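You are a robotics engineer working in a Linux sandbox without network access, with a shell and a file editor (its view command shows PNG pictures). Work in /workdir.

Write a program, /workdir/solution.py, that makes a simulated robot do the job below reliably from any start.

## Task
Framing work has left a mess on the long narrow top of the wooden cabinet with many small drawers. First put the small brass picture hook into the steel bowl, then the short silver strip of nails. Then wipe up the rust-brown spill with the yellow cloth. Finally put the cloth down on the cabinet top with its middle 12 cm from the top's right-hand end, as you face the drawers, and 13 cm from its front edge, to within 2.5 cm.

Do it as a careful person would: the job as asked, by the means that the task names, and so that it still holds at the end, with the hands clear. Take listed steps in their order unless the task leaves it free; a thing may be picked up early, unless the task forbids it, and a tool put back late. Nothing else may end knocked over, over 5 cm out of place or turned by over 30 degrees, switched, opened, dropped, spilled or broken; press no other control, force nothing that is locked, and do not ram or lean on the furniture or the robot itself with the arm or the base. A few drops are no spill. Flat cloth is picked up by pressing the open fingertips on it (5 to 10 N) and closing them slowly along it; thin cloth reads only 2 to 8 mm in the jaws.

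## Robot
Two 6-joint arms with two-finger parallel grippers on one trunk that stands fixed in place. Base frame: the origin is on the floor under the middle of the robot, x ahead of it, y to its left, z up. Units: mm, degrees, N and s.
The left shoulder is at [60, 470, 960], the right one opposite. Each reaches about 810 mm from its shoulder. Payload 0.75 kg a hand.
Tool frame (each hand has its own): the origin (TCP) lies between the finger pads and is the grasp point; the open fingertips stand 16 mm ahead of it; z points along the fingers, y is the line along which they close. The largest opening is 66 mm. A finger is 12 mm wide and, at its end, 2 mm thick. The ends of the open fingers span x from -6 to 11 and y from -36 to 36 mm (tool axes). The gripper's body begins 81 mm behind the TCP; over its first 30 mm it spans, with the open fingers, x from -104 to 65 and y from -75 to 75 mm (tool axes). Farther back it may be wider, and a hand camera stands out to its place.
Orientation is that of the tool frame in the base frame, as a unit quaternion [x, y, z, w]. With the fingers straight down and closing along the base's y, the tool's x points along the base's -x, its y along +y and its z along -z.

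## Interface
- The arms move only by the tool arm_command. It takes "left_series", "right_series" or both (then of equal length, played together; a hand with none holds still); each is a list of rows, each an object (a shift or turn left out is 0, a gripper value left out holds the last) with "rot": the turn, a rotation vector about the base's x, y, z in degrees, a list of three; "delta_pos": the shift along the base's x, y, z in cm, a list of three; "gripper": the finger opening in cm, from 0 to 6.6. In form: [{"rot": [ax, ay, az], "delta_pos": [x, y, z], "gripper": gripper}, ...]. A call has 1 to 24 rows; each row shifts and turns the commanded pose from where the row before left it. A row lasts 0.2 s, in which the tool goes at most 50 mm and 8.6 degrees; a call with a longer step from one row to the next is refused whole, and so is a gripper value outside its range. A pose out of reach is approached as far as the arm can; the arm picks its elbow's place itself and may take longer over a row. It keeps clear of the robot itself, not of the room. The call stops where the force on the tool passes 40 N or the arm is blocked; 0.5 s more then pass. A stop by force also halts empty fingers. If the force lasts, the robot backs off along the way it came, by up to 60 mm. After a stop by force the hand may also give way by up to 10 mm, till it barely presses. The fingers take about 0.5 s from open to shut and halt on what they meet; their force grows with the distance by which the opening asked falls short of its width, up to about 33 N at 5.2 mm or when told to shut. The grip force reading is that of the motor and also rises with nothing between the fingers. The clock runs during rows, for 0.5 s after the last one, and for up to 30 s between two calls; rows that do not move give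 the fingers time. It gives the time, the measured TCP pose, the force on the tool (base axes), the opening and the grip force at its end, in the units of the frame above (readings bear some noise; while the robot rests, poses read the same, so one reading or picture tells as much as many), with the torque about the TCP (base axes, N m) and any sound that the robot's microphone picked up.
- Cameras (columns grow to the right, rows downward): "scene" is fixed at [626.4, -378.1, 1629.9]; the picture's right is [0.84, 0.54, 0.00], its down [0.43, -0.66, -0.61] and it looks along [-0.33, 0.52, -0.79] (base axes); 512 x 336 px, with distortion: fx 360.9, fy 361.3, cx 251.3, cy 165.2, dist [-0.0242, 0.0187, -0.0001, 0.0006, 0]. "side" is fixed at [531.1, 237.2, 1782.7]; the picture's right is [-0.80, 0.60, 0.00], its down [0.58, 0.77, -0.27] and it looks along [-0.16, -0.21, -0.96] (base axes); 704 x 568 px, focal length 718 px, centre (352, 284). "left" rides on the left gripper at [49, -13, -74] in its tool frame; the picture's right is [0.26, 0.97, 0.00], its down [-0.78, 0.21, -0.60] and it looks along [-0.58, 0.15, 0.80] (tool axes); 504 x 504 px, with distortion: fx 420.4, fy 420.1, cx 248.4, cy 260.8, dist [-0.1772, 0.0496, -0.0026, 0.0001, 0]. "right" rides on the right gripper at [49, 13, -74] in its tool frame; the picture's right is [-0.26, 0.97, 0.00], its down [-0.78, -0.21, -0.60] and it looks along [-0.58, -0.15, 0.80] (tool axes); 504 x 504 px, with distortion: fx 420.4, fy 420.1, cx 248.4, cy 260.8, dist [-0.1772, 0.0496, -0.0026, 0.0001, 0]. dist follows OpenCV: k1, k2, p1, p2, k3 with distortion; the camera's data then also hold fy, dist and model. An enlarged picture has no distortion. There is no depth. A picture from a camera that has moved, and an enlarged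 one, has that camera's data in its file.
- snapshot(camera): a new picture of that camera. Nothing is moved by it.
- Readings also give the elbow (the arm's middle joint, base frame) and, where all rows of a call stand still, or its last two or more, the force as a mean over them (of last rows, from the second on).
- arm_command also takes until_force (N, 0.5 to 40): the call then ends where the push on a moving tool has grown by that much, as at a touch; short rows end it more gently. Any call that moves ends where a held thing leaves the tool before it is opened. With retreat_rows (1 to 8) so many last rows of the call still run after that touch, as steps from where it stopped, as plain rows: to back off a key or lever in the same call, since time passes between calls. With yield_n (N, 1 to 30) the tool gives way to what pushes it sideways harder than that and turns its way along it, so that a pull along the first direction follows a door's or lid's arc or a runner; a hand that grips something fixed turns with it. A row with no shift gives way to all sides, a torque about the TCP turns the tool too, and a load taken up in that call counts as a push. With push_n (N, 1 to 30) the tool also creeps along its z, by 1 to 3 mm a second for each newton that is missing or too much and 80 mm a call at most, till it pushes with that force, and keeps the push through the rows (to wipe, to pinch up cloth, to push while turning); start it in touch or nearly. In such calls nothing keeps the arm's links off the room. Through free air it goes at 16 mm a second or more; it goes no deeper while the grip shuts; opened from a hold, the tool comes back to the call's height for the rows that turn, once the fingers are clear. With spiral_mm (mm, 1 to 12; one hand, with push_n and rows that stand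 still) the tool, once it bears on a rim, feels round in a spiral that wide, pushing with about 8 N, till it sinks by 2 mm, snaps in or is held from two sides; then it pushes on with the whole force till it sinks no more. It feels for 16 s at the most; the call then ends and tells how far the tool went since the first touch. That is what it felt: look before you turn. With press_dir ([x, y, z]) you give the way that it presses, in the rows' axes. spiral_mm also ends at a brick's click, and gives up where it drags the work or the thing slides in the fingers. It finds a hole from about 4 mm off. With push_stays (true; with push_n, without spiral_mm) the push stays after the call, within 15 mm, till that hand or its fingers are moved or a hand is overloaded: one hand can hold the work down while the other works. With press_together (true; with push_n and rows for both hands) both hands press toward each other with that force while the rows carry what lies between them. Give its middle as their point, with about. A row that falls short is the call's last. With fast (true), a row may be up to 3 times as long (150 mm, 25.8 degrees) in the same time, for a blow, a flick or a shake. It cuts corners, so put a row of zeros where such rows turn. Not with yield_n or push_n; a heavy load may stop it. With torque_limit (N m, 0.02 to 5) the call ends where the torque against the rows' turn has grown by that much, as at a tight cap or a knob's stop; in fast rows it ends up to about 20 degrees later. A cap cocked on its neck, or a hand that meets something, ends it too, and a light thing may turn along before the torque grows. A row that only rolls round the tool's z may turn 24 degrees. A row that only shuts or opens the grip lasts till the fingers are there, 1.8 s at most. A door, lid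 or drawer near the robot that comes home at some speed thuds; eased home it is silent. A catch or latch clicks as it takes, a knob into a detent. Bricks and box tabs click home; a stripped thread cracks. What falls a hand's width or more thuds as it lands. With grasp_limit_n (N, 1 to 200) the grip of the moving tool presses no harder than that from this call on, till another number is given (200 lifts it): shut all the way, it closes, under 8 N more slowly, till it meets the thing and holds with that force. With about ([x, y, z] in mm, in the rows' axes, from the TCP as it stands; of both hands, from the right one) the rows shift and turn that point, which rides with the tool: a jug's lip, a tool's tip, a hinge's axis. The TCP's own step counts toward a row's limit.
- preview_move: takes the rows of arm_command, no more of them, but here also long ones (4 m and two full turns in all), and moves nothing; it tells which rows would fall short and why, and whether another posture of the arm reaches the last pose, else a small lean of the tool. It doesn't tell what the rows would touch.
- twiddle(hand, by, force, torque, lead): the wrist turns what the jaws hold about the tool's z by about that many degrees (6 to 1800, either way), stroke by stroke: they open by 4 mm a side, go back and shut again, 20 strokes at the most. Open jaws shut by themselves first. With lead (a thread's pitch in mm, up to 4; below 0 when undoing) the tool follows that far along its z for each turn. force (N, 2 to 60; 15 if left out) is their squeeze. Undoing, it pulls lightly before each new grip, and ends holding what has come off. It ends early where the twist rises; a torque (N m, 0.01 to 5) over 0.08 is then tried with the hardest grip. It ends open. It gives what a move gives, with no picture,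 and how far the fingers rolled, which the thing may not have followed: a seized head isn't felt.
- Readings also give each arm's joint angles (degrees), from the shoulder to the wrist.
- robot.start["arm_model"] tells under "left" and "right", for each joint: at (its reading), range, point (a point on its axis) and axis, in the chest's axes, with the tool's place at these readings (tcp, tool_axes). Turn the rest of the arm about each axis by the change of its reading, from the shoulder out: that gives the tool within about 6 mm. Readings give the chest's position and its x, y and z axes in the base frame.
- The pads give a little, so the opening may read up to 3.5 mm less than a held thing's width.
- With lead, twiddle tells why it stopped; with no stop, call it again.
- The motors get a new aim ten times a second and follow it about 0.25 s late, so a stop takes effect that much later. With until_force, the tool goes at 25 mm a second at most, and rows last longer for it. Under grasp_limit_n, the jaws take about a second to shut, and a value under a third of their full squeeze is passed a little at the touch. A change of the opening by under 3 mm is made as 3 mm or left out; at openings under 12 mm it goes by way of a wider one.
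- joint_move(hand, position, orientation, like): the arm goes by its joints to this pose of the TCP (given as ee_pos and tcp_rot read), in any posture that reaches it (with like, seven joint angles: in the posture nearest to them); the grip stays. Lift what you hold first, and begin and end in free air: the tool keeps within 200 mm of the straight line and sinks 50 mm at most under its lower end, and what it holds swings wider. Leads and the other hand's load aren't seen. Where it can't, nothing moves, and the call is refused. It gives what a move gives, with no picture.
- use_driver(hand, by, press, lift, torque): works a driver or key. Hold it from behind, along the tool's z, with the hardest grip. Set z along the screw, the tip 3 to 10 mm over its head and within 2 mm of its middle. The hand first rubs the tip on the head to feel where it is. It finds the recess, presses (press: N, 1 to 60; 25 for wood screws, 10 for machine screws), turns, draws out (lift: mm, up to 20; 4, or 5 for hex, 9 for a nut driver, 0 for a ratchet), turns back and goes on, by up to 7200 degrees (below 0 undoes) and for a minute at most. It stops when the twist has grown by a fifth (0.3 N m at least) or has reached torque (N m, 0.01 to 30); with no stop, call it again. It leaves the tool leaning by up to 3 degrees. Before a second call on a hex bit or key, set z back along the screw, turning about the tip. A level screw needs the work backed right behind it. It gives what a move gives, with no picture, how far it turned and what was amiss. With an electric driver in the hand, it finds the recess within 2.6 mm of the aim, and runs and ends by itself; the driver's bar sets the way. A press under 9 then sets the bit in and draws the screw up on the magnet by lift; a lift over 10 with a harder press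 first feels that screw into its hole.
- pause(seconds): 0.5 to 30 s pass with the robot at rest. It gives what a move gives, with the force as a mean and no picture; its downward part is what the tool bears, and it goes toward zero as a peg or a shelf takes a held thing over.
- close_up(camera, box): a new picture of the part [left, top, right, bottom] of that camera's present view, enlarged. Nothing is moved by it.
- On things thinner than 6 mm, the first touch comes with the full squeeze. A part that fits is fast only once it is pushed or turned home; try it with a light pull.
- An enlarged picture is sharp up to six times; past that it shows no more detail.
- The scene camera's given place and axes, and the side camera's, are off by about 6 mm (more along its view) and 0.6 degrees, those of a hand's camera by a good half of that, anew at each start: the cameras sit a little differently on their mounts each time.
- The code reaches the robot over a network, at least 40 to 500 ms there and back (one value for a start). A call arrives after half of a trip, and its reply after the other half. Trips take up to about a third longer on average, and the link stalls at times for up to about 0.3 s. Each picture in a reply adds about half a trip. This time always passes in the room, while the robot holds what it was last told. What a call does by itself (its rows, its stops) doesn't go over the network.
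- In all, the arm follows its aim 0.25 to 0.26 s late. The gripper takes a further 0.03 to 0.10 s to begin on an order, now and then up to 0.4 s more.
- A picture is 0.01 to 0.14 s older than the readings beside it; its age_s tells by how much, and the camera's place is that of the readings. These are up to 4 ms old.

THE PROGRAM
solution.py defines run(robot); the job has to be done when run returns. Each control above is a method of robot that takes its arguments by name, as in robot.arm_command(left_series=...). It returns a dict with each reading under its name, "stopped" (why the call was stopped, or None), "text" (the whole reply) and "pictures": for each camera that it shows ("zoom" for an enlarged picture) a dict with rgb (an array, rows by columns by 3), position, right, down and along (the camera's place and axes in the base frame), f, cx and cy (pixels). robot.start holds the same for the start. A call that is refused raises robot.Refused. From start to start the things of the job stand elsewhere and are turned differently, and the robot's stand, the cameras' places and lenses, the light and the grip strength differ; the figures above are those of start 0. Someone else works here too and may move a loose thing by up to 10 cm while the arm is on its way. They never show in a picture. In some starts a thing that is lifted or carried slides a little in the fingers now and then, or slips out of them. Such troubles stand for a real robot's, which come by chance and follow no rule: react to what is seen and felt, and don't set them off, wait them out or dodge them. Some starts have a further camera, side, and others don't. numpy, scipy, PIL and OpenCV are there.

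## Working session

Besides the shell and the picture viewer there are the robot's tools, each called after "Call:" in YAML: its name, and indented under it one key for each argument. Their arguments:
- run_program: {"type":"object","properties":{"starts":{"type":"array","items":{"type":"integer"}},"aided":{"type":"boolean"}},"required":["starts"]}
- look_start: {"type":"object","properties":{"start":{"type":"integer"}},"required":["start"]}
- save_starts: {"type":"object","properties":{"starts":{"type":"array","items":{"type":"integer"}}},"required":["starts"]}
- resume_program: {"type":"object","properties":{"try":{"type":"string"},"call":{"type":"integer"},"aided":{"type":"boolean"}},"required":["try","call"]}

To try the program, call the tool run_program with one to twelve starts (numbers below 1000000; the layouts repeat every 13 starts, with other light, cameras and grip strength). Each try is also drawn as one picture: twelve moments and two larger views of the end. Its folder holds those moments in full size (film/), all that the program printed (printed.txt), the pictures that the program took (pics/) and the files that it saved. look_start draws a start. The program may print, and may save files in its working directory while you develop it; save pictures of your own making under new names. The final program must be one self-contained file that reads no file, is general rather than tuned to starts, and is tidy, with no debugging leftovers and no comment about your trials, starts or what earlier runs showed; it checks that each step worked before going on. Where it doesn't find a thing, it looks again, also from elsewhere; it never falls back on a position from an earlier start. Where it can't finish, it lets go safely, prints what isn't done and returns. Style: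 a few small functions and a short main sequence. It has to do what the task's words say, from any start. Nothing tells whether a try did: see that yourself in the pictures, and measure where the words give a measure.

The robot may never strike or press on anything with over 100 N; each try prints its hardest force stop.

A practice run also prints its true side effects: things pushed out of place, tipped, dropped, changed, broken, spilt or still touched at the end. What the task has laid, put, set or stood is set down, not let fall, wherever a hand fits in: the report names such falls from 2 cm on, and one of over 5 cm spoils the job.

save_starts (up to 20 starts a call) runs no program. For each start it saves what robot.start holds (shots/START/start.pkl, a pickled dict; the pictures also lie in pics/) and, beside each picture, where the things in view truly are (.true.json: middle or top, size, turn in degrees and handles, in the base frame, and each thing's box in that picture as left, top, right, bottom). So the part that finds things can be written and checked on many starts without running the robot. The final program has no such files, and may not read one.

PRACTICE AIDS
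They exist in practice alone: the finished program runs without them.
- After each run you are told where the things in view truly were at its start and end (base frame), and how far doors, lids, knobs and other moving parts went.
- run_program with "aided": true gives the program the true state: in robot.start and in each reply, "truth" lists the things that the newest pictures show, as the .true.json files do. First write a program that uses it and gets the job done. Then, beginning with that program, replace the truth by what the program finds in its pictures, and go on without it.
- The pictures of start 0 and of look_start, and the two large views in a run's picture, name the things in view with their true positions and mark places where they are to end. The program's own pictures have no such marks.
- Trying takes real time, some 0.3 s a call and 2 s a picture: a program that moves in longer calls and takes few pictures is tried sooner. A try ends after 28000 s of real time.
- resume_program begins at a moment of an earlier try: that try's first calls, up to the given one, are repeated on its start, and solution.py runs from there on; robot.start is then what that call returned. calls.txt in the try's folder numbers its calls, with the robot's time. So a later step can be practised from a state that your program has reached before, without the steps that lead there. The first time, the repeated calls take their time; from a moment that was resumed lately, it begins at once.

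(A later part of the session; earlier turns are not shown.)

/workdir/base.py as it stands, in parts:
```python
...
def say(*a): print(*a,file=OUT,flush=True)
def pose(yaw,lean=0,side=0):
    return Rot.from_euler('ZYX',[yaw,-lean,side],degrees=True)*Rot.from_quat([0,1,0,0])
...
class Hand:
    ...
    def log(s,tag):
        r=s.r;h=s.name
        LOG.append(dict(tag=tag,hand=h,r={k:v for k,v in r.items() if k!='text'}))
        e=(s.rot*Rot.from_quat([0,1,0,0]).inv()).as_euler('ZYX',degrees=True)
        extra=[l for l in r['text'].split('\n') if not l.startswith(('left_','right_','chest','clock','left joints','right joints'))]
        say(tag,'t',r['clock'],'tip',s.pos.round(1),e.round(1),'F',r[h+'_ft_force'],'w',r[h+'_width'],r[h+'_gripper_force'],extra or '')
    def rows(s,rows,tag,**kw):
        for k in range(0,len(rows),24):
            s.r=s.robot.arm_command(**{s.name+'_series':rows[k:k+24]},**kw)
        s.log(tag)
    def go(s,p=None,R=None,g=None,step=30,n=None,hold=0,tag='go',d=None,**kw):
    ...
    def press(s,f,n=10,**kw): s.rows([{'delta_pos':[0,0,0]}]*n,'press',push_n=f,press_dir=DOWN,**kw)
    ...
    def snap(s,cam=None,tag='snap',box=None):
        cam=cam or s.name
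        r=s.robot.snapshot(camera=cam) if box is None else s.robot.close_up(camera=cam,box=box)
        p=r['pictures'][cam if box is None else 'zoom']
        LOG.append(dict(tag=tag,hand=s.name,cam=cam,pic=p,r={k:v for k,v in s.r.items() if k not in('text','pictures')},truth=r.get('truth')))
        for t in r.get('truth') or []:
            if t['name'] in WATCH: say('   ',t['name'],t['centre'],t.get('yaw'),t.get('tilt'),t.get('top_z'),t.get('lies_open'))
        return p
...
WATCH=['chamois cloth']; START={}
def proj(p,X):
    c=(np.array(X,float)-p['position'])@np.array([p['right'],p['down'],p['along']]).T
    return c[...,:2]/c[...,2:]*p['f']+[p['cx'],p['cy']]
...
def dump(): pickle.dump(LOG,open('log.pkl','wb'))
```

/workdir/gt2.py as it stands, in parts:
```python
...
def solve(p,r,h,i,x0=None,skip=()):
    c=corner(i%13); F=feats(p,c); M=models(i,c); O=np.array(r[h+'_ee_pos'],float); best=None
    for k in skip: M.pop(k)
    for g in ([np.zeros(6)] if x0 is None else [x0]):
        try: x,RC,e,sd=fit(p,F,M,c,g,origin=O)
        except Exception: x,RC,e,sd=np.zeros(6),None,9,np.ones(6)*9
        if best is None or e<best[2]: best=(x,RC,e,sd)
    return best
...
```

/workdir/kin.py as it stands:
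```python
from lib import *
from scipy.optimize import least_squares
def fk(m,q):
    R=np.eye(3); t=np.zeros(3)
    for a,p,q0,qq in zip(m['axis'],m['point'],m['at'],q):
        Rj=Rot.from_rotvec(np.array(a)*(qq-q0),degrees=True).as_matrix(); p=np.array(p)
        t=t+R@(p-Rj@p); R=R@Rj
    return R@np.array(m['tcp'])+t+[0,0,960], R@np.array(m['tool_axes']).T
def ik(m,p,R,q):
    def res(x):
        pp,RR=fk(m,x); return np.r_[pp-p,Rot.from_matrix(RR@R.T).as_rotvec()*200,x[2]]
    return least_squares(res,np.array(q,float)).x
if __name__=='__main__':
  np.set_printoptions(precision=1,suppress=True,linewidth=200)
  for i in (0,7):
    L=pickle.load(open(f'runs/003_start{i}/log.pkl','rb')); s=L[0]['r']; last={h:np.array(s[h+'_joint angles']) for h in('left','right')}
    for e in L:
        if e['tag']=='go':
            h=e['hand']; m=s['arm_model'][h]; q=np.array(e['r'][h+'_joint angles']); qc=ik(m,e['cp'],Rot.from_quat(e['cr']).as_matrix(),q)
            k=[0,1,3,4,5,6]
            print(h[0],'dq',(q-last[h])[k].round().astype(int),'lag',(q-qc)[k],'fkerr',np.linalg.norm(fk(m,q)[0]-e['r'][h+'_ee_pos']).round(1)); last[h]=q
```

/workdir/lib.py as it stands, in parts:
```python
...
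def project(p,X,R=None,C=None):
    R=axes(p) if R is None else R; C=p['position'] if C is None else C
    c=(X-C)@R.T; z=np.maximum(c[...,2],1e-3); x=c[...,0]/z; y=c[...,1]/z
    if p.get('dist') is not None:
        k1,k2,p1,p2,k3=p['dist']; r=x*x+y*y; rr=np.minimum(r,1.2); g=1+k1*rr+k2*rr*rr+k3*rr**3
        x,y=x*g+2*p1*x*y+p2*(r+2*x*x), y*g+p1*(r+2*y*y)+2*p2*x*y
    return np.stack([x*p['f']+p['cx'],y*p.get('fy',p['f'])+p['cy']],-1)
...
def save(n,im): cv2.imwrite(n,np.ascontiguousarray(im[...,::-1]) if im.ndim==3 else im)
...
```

View /workdir/v/a.png

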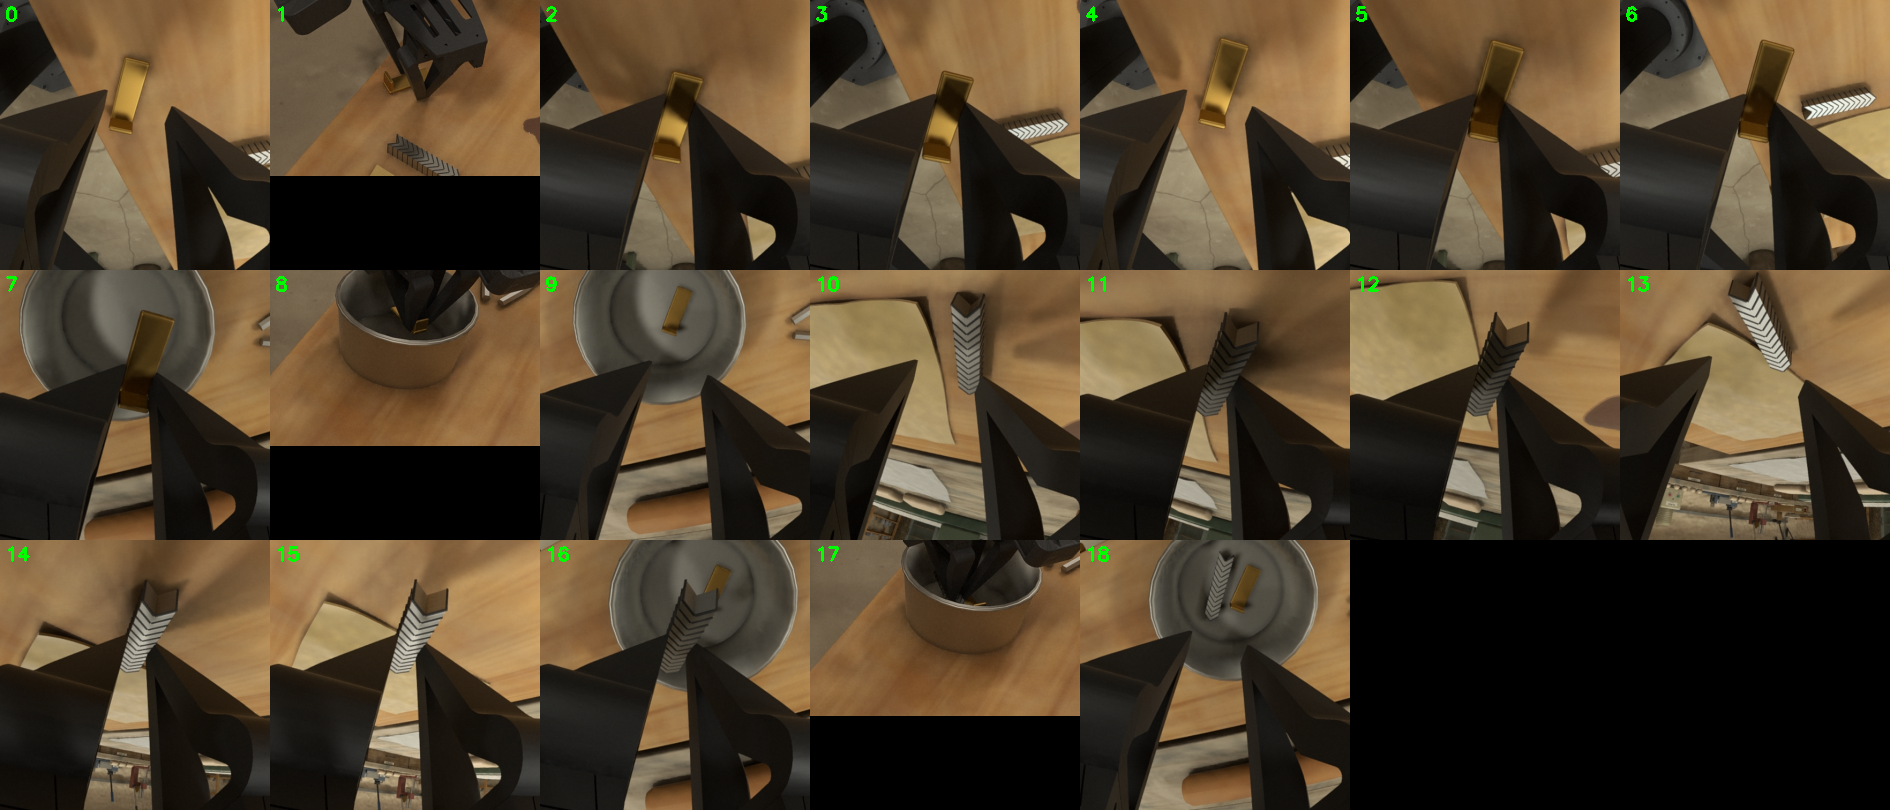

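```bash
cd /workdir; cat > reg.py <<'E'
from kin import *
def jac(m,q):
    R=np.eye(3); t=np.zeros(3); A=[];P=[]
    for a,p,q0,qq in zip(m['axis'],m['point'],m['at'],q):
        a=np.array(a);p=np.array(p); A.append(R@a);P.append(R@p+t)
        Rj=Rot.from_rotvec(a*(qq-q0),degrees=True).as_matrix(); t=t+R@(p-Rj@p); R=R@Rj
    tcp=R@np.array(m['tcp'])+t; k=[0,1,3,4,5,6]; A=np.array(A)[k];P=np.array(P)[k]
    return np.r_[np.cross(A,tcp-P).T/1000,A.T]
if __name__=='__main__':
  np.set_printoptions(precision=2,suppress=True,linewidth=200)
  import matplotlib
E
python3 - <<'E'
import sys; sys.path.insert(0,'/workdir')
exec(open('/workdir/reg.py').read().split("if __name__")[0])
np.set_printoptions(precision=2,suppress=True,linewidth=200)
img=np.full((600,1500,3),255,np.uint8); cols=[(255,0,0),(0,160,0),(0,0,255),(0,0,0)]
for n,i in enumerate((0,3,7,12)):
    L=pickle.load(open(f'runs/003_start{i}/log.pkl','rb')); s=L[0]['r']
    for hh in('left','right'):
      X=[];Y=[]
      for e in L:
        if e['tag']=='go' and e['hand']==hh:
            h=e['hand']; m=s['arm_model'][h]; q=np.array(e['r'][h+'_joint angles']); J=jac(m,q)
            dx=np.r_[(np.array(e['r'][h+'_ee_pos'])-e['cp'])/1000,(Rot.from_quat(e['r'][h+'_tcp_rot'])*Rot.from_quat(e['cr']).inv()).as_rotvec()]
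            lag=np.degrees(np.linalg.solve(J,dx)); tau=J.T@np.r_[e['r'][h+'_ft_force'],e['r'][h+'_moment']]
            if abs(lag).max()<4: X.append(tau);Y.append(lag)
      X=np.array(X);Y=np.array(Y); o=''
      for j in range(6):
        c=np.polyfit(X[:,j],Y[:,j],1); o+=f' | {c[0]:.2f} {c[1]:.2f} r{np.std(Y[:,j]-np.polyval(c,X[:,j])):.2f} m{abs(X[:,j]).max():.1f}'
        for a,b in zip(X[:,j],Y[:,j]): cv2.circle(img,(int(j%3*500+250+a*(40 if j<3 else 200)),int(j//3*300+150-b*50)),4,cols[n],-1 if hh=='left' else 1)
      print(i,hh[0],o)
for j in range(6): cv2.line(img,(j%3*500+250,j//3*300),(j%3*500+250,j//3*300+300),(128,)*3); cv2.line(img,(j%3*500,j//3*300+150),(j%3*500+480,j//3*300+150),(128,)*3)
save('v/a.png',img)
E
```

```text
0 l  | 0.52 -0.21 r0.29 m0.4 | -0.50 0.98 r0.82 m3.0 | 0.21 -0.22 r0.60 m6.9 | -0.70 0.66 r0.43 m0.2 | -0.03 0.45 r0.51 m4.8 | -0.57 -0.08 r0.33 m0.1
0 r  | 0.11 -0.45 r0.12 m0.8 | -0.59 0.76 r0.91 m3.1 | 0.21 0.39 r0.76 m6.5 | -2.49 1.06 r0.82 m0.2 | -0.17 0.42 r0.56 m4.7 | 2.20 -0.94 r1.01 m0.1
3 l  | 0.48 -0.25 r0.27 m0.6 | -0.21 0.38 r0.87 m3.9 | 0.19 0.08 r0.74 m6.8 | -0.60 0.71 r0.47 m0.3 | 0.01 0.27 r0.64 m5.1 | -4.89 0.08 r0.26 m0.1
3 r  | 0.66 -0.42 r0.11 m0.6 | -0.51 0.41 r0.95 m3.1 | 0.17 0.14 r0.96 m6.9 | -1.15 0.93 r0.64 m0.3 | -0.07 0.49 r0.78 m5.2 | -4.94 -0.58 r0.71 m0.1
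7 l  | 0.50 -0.41 r0.25 m0.6 | -0.18 0.07 r0.99 m4.1 | 0.22 0.10 r0.88 m6.7 | -0.14 0.94 r0.62 m0.4 | -0.02 0.35 r0.81 m4.8 | 3.87 -0.41 r0.38 m0.1
7 r  | 0.58 -0.42 r0.20 m0.4 | -0.45 0.31 r1.11 m2.5 | 0.19 0.68 r0.44 m6.1 | -2.03 1.21 r1.04 m0.2 | -0.15 0.24 r0.49 m4.7 | -18.45 -0.48 r1.15 m0.1
12 l  | 0.42 -0.36 r0.11 m0.6 | -0.39 0.31 r0.94 m2.9 | 0.25 0.32 r0.85 m5.6 | -0.83 0.82 r0.40 m0.4 | -0.04 0.29 r0.68 m4.2 | -1.34 -0.21 r0.26 m0.1
12 r  | 0.50 -0.38 r0.23 m0.8 | -0.48 0.57 r0.82 m3.1 | 0.18 0.31 r0.52 m7.2 | -3.71 0.92 r0.85 m0.2 | -0.15 0.44 r0.43 m5.4 | 10.84 -0.80 r1.15 m0.1
```

View /workdir/v/a.png

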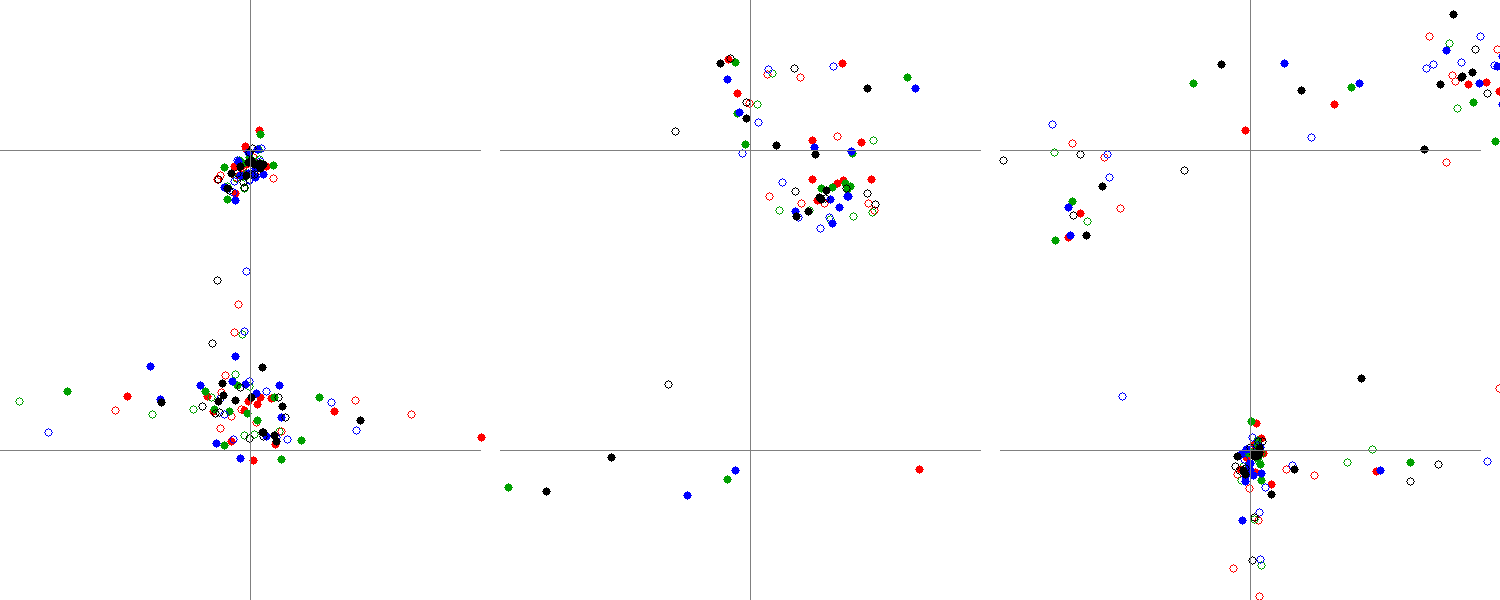

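```bash
cd /workdir; cat base.py - > solution.py <<'E'
def run(robot):
    s=robot.start; START.update(s); WATCH[:]=[]
    L=Hand(robot,'left',(1.8,-2,-0.1),(-0.5,6,-1.5)); R=Hand(robot,'right'); R.go([280,-350,1100],pose(0))
    sc=s['pictures']['scene']
    def side():
        uv=proj(sc,L.pos+[0,0,75]); L.snap('scene','shape',[int(uv[0]-100),int(uv[1]-65),int(uv[0]+100),int(uv[1]+65)])
    L.go([450,90,1000],pose(0),g=30); side(); L.snap()
    L.go([450,90,1000],pose(-90)); side(); L.snap()
    L.go(pose(-45).apply([0,0,0])+[470,100,945],pose(-45)); 
    # repeatability of coming from above
    goal=np.array([470,100,890.])
    L.go(goal+[0,0,45],pose(-45)); L.go(d=[0,0,-45],step=15)
    for e in ([0,0,0],[0,0,0],[5,-5,0],[-5,-5,0],[0,10,0]):
        goal=goal+e; say('goal',goal); err=goal-L.pos
        L.rows([{'delta_pos':list((err+[0,0,36])/20)}]*2+[{'delta_pos':[0,0,0]}]+[{'delta_pos':[0,0,-1.2]}]*3,'nudge')
    L.go(d=[0,0,-25],step=10); L.press(4,6); L.press(4,3); L.go(d=[0,0,60])
    for g in (66,50,40,30,20,12,0): L.go(d=[0,0,0],g=g,n=3); L.snap()
    dump()
E
```

```text
(no output)
```

Call:
run_program:
  starts: [12]

```text
start 12: the program ran to its end; ended at 38 s after 33 calls; force stops 0; side effects: none; picture: runs/007_start12/film.png
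truly, at the start (base frame, mm): picture hook middle [425.0, -36.0, 865.0], turned 146.0 degrees; weighing bowl middle [416.0, 211.0, 888.0], turned -179.0 degrees; nail strip middle [400.0, 25.0, 863.0], turned 17.0 degrees; chamois cloth middle [493.0, -173.0, 859.0], its own corners [[415.0, -90.0, 864.0], [410.0, -246.0, 859.0], [567.0, -254.0, 860.0], [572.0, -97.0, 859.0]], 100% lying open; glaze library top top [490.0, 450.0, 858.0], turned -90.0 degrees; deep cream drawer middle [447.0, -103.0, 780.0], slid to 0.0 (shut 0.0, open 172.0); deep grey drawer middle [447.0, -261.0, 780.0], slid to 0.0 (shut 0.0, open 172.0); deep teal drawer middle [447.0, 55.0, 780.0], slid to 0.0 (shut 0.0, open 172.0); deep black drawer middle [447.0, 213.0, 780.0], slid to 0.0 (shut 0.0, open 172.0)
truly, at the end (base frame, mm): picture hook middle [425.0, -36.0, 865.0], turned 146.0 degrees; weighing bowl middle [416.0, 211.0, 888.0], turned -179.0 degrees; nail strip middle [400.0, 25.0, 863.0], turned 17.0 degrees; chamois cloth middle [493.0, -173.0, 859.0], its own corners [[415.0, -90.0, 864.0], [410.0, -246.0, 859.0], [567.0, -254.0, 860.0], [572.0, -97.0, 859.0]], 100% lying open; glaze library top top [490.0, 450.0, 858.0], turned -90.0 degrees; deep teal drawer middle [447.0, 55.0, 780.0], slid to 0.0 (shut 0.0, open 172.0); deep black drawer middle [447.0, 213.0, 780.0], slid to 0.0 (shut 0.0, open 172.0); mid teal drawer middle [447.0, 55.0, 687.0], slid to 0.0 (shut 0.0, open 172.0); deep cream drawer middle [447.0, -103.0, 780.0], slid to 0.0 (shut 0.0, open 172.0); rolling pin middle [710.0, 250.0, 886.0], turned 92.0 degrees; mid cream drawer middle [447.0, -103.0, 687.0], slid to 0.0 (shut 0.0, open 172.0); deep red drawer middle [447.0, 371.0, 780.0],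 slid to 0.0 (shut 0.0, open 172.0); soft teal drawer middle [447.0, 55.0, 594.0], slid to 0.0 (shut 0.0, open 172.0); deep grey drawer middle [447.0, -261.0, 780.0], slid to 0.0 (shut 0.0, open 172.0); dipping tongs middle [488.0, 474.0, 862.0], turned -90.0 degrees; dipping tongs leg middle [491.0, 471.0, 862.0], turned to 0.0 degrees (shut 0.0, open 40.0)
truly, parts that move: deep cream drawer slides from 0 (shut) to 172 (open) mm: 0 at the start, 0 to 0 on the way, 0 at the end; deep grey drawer slides from 0 (shut) to 172 (open) mm: 0 at the start, 0 to 0 on the way, 0 at the end; deep teal drawer slides from 0 (shut) to 172 (open) mm: 0 at the start, 0 to 0 on the way, 0 at the end; deep black drawer slides from 0 (shut) to 172 (open) mm: 0 at the start, 0 to 0 on the way, 0 at the end; mid teal drawer slides from 0 (shut) to 172 (open) mm: 0 at the start, 0 to 0 on the way, 0 at the end; mid black drawer slides from 0 (shut) to 172 (open) mm: 0 at the start, 0 to 0 on the way, 0 at the end; deep red drawer slides from 0 (shut) to 172 (open) mm: 0 at the start, 0 to 0 on the way, 0 at the end; mid cream drawer slides from 0 (shut) to 172 (open) mm: 0 at the start, 0 to 0 on the way, 0 at the end
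```

```bash
cd /workdir; d=$(ls -d runs/* | tail -1); cut -c1-60 $d/out.txt | head -22; python3 - $d <<'E'
from lib import *
import sys
L=[e for e in pickle.load(open(sys.argv[1]+'/log.pkl','rb')) if 'pic' in e]
ims=[]
for e in L:
    if e['tag']=='shape':
        p=e['pic']; im=(255*(p['rgb']/255.)**0.6).astype(np.uint8); im=cv2.resize(im,None,fx=1.6,fy=1.6,interpolation=cv2.INTER_CUBIC)
        R=Rot.from_rotvec((1.8,-2,-0.1),degrees=True)*Rot.from_quat(e['r']['left_tcp_rot']); t=np.array(e['r']['left_ee_pos'])+(-0.5,6,-1.5)
        ax=1 if not ims else 0
        for z in (16,-14,-44,-74,-104):
            for u in range(-100,101,20):
                q=np.array([0,0,z*1.]); q[ax]=u; uv=project(p,R.apply(q)+t)*1.6; cv2.circle(im,tuple(uv.astype(int)),2,(0,255,0) if u else (255,0,0),-1)
        ims.append(im)
top=np.hstack(ims); b=np.hstack([cv2.resize(e['pic']['rgb'],(234,234)) for e in L[-7:]])
save('v/a.png',np.vstack([top[:,:1638],b]))
E
```

```text
go t 2.3 tip [ 284.1 -348.2 1101.4] [0.  0.6 0.1] F [10.8, 7
go t 4.6 tip [446.4  93.1 998.8] [0.1 0.2 0.2] F [-16.1, 15.
go t 7.3 tip [ 447.7   90.5 1000. ] [-44.8   0.2  -1. ] F [-
go t 9.0 tip [468.2 100.5 925.1] [-45.    2.   -0.3] F [7.1,
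go t 9.9 tip [470.8 100.3 934.4] [-45.    0.1   0.1] F [24.5
go t 11.1 tip [469.9 101.9 889.7] [-45.1   0.1   0.1] F [22.
goal [470. 100. 890.]
nudge t 13.0 tip [471.3 100.6 893.6] [-44.9  -0.2   0.1] F [
goal [470. 100. 890.]
nudge t 14.9 tip [470.5 100.4 890.3] [-44.9  -0.2   0.1] F [
goal [475.  95. 890.]
nudge t 16.8 tip [476.2  94.7 900.2] [-44.9  -1.3   0.2] F [
goal [470.  90. 890.]
nudge t 18.6 tip [469.6  90.9 885.5] [-44.9  -0.8   0.2] F [
goal [470. 100. 890.]
nudge t 20.5 tip [467.4  98.5 882.4] [-45.   -0.1   0.1] F [
go t 21.8 tip [467.   98.9 862. ] [-45.1  -0.4   0.2] F [17.
press t 23.7 tip [467.5  98.6 857.2] [-45.1  -1.3   0.2] F [
press t 24.9 tip [467.6  98.7 857.1] [-45.1  -1.3   0.2] F [
go t 26.0 tip [467.2  99.1 901.5] [-45.4  -0.2   0.1] F [-4.
go t 27.5 tip [467.6  98.7 904. ] [-45.3  -0.3   0. ] F [-4.
go t 29.2 tip [468.   98.3 907.1] [-45.3  -0.5   0.1] F [-9.
```

View /workdir/v/a.png

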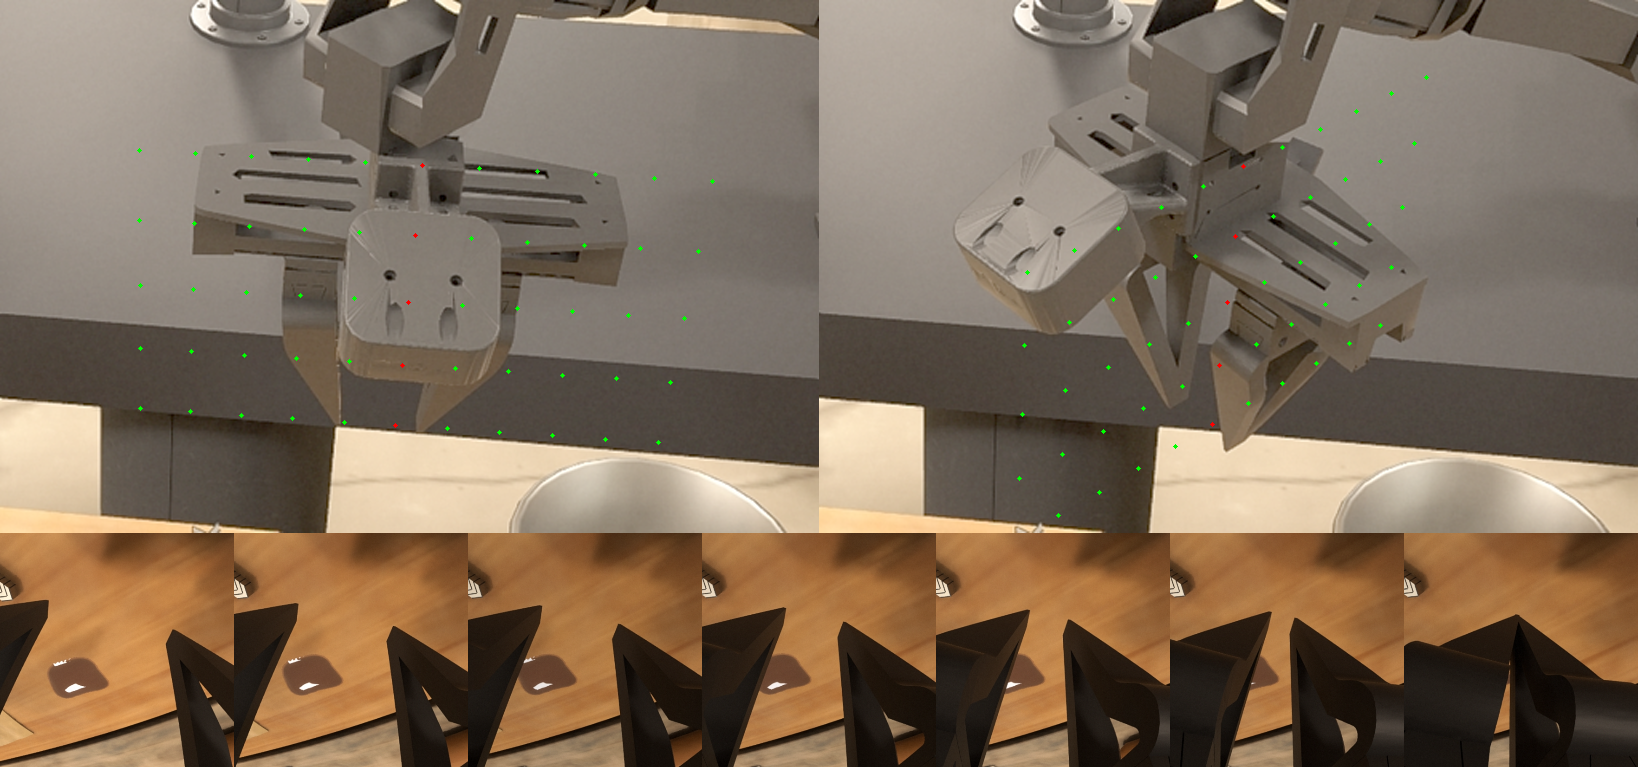

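```bash
cd /workdir && ls && cat base.py && cat lib.py && cat gt2.py
```

```text
base.py
curves.pkl
gt.py
gt2.py
kin.py
lib.py
mont.py
pics
reg.py
runs
shots
show.py
solution.py
start0
summ.py
v
import numpy as np, pickle, time, cv2
from scipy.spatial.transform import Rotation as Rot
LOG=[]; OUT=open('out.txt','w')
def say(*a): print(*a,file=OUT,flush=True)
def pose(yaw,lean=0,side=0):
    return Rot.from_euler('ZYX',[yaw,-lean,side],degrees=True)*Rot.from_quat([0,1,0,0])
DOWN=[0,0,-1]
class Hand:
    def __init__(s,robot,name,E=(0,0,0),t=(0,0,0)):
        s.robot=robot;s.name=name;s.r=robot.start;s.E=Rot.from_rotvec(E,degrees=True);s.t=np.array(t,float)
    @property
    def rot(s): return s.E*Rot.from_quat(s.r[s.name+'_tcp_rot'])
    @property
    def pos(s): return np.array(s.r[s.name+'_ee_pos'],float)+s.t+s.rot.apply([0,0,16])
    def log(s,tag):
        r=s.r;h=s.name
        LOG.append(dict(tag=tag,hand=h,r={k:v for k,v in r.items() if k!='text'}))
        e=(s.rot*Rot.from_quat([0,1,0,0]).inv()).as_euler('ZYX',degrees=True)
        extra=[l for l in r['text'].split('\n') if not l.startswith(('left_','right_','chest','clock','left joints','right joints'))]
        say(tag,'t',r['clock'],'tip',s.pos.round(1),e.round(1),'F',r[h+'_ft_force'],'w',r[h+'_width'],r[h+'_gripper_force'],extra or '')
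    def rows(s,rows,tag,**kw):
        for k in range(0,len(rows),24):
            s.r=s.robot.arm_command(**{s.name+'_series':rows[k:k+24]},**kw)
        s.log(tag)
    def go(s,p=None,R=None,g=None,step=30,n=None,hold=0,tag='go',d=None,**kw):
        rv=np.zeros(3)
        if d is None:
            p=s.pos if p is None else np.array(p,float); R=s.rot if R is None else R
            d=p-R.apply([0,0,16])-(s.pos-s.rot.apply([0,0,16])); rv=s.E.inv().apply((R*s.rot.inv()).as_rotvec(degrees=True))
        d=np.array(d,float)
        if n is None: n=int(max(1,np.ceil(np.linalg.norm(d)/step),np.ceil(np.linalg.norm(rv)/7)))
        row={'delta_pos':list(d/n/10),'rot':list(rv/n)}
        if g is not None: row['gripper']=g/10
        s.rows([row]*n+[{'delta_pos':[0,0,0]}]*hold,tag,**kw)
    def press(s,f,n=10,**kw): s.rows([{'delta_pos':[0,0,0]}]*n,'press',push_n=f,press_dir=DOWN,**kw)
    def jaws(s,a,b,n,**kw): s.rows([{'gripper':float(g)/10} for g in np.linspace(a,b,n+1)[1:]],'jaws',**kw)
    def snap(s,cam=None,tag='snap',box=None):
        cam=cam or s.name
        r=s.robot.snapshot(camera=cam) if box is None else s.robot.close_up(camera=cam,box=box)
        p=r['pictures'][cam if box is None else 'zoom']
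        LOG.append(dict(tag=tag,hand=s.name,cam=cam,pic=p,r={k:v for k,v in s.r.items() if k not in('text','pictures')},truth=r.get('truth')))
        for t in r.get('truth') or []:
            if t['name'] in WATCH: say('   ',t['name'],t['centre'],t.get('yaw'),t.get('tilt'),t.get('top_z'),t.get('lies_open'))
        return p
    def view(s,cam,lo,hi): return s.snap(cam,'view',boxof(START['pictures'][cam],lo,hi))
WATCH=['chamois cloth']; START={}
def proj(p,X):
    c=(np.array(X,float)-p['position'])@np.array([p['right'],p['down'],p['along']]).T
    return c[...,:2]/c[...,2:]*p['f']+[p['cx'],p['cy']]
def boxof(p,lo,hi):
    uv=proj(p,[[x,y,858] for x in(lo[0],hi[0]) for y in (lo[1],hi[1])]); h,w=p['rgb'].shape[:2]
    return [int(max(0,uv[:,0].min())),int(max(0,uv[:,1].min())),int(min(w,uv[:,0].max())),int(min(h,uv[:,1].max()))]
def things(r): return {t['name']:t for t in r['truth']}
def dump(): pickle.dump(LOG,open('log.pkl','wb'))
import pickle,json,glob,cv2,numpy as np
from scipy.spatial.transform import Rotation as Rot
def start(i): return pickle.load(open(f'shots/{i}/start.pkl','rb'))
def truth(i):
    T={}
    for f in glob.glob(f'shots/{i}/pics/*.true.json'):
        for t in json.load(open(f))['things']: T[t['name']]=t
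    return T
def corner(i):
    c=truth(i)['chamois cloth']['centre']; return np.array([round((c[0]-133)/10)*10,round((c[1]-187)/10)*10,858.])
def axes(p): return np.array([p['right'],p['down'],p['along']],float)
def project(p,X,R=None,C=None):
    R=axes(p) if R is None else R; C=p['position'] if C is None else C
    c=(X-C)@R.T; z=np.maximum(c[...,2],1e-3); x=c[...,0]/z; y=c[...,1]/z
    if p.get('dist') is not None:
        k1,k2,p1,p2,k3=p['dist']; r=x*x+y*y; rr=np.minimum(r,1.2); g=1+k1*rr+k2*rr*rr+k3*rr**3
        x,y=x*g+2*p1*x*y+p2*(r+2*x*x), y*g+p1*(r+2*y*y)+2*p2*x*y
    return np.stack([x*p['f']+p['cx'],y*p.get('fy',p['f'])+p['cy']],-1)
def rectify(p,x0,x1,y0,y1,z=858,s=1.,R=None,C=None):
    xs=np.arange(x1,x0,-s); ys=np.arange(y1,y0,-s)
    X=np.stack(list(np.meshgrid(xs,ys,indexing='ij'))+[np.full((len(xs),len(ys)),float(z))],-1)
    uv=project(p,X,R,C).astype(np.float32)
    return cv2.remap(np.ascontiguousarray(p['rgb']),uv[...,0],uv[...,1],cv2.INTER_LINEAR)
def save(n,im): cv2.imwrite(n,np.ascontiguousarray(im[...,::-1]) if im.ndim==3 else im)
def grid(ims,cols):
    h=max(i.shape[0] for i in ims); w=max(i.shape[1] for i in ims); rows=(len(ims)+cols-1)//cols
    M=np.zeros((rows*h,cols*w,3),np.uint8)
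    for k,im in enumerate(ims):
        if im.ndim==2: im=np.dstack([im]*3)
        M[k//cols*h:k//cols*h+im.shape[0],k%cols*w:k%cols*w+im.shape[1]]=im
    return M
from gt import *
import os,warnings; warnings.simplefilter('ignore')
def resample(P):
    c=P.mean(0); P=P[np.argsort(np.arctan2(*(P-c).T))]; P=np.r_[P,P[:1]]; s=np.r_[0,np.cumsum(np.linalg.norm(np.diff(P,axis=0),axis=1))]; t=np.arange(0,s[-1],0.7)
    return np.c_[np.interp(t,s,P[:,0]),np.interp(t,s,P[:,1])]
if not os.path.exists('curves.pkl'): pickle.dump({i:build(i) for i in (0,2)},open('curves.pkl','wb'))
B=pickle.load(open('curves.pkl','rb'))
def models(i,c):
    return {'top':topmodel(c),'cloth':model([curve(resample(B[2]['cloth'])+c[:2])]),'spill':model([curve(resample(B[0 if i%13 in(0,3,5) else 2]['spill'])+c[:2])])}
def solve(p,r,h,i,x0=None,skip=()):
    c=corner(i%13); F=feats(p,c); M=models(i,c); O=np.array(r[h+'_ee_pos'],float); best=None
    for k in skip: M.pop(k)
    for g in ([np.zeros(6)] if x0 is None else [x0]):
        try: x,RC,e,sd=fit(p,F,M,c,g,origin=O)
        except Exception: x,RC,e,sd=np.zeros(6),None,9,np.ones(6)*9
        if best is None or e<best[2]: best=(x,RC,e,sd)
    return best
if __name__=='__main__':
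  np.set_printoptions(precision=1,suppress=True,linewidth=200)
  if sys.argv[1]=='starts':
    for i in range(20):
        s=start(i); o=''
        for h in('left','right'):
            x,RC,e,sd=solve(s['pictures'][h],s,h,i); o+=f' | {x[:3]} {x[3:]} e{e:.1f} sd{sd[3:].max():.1f}'
        print(i,o)
  else:
    for d in sys.argv[1:]:
        i=int(d.split('start')[1]); print(d)
        for e in pickle.load(open(d+'/log.pkl','rb')):
            if e['tag']=='snap':
                h=e['hand']; x,RC,er,sd=solve(e['pic'],e['r'],h,i)
                if sd[3:].max()<1.0 and er<1: print(h[0],np.array(e['r'][h+'_joint angles']).round().astype(int),x[:3],x[3:],'tool',Rot.from_quat(e['r'][h+'_tcp_rot']).inv().apply(x[3:]),f'e{er:.1f} sd{sd[3:].max():.1f}')
```

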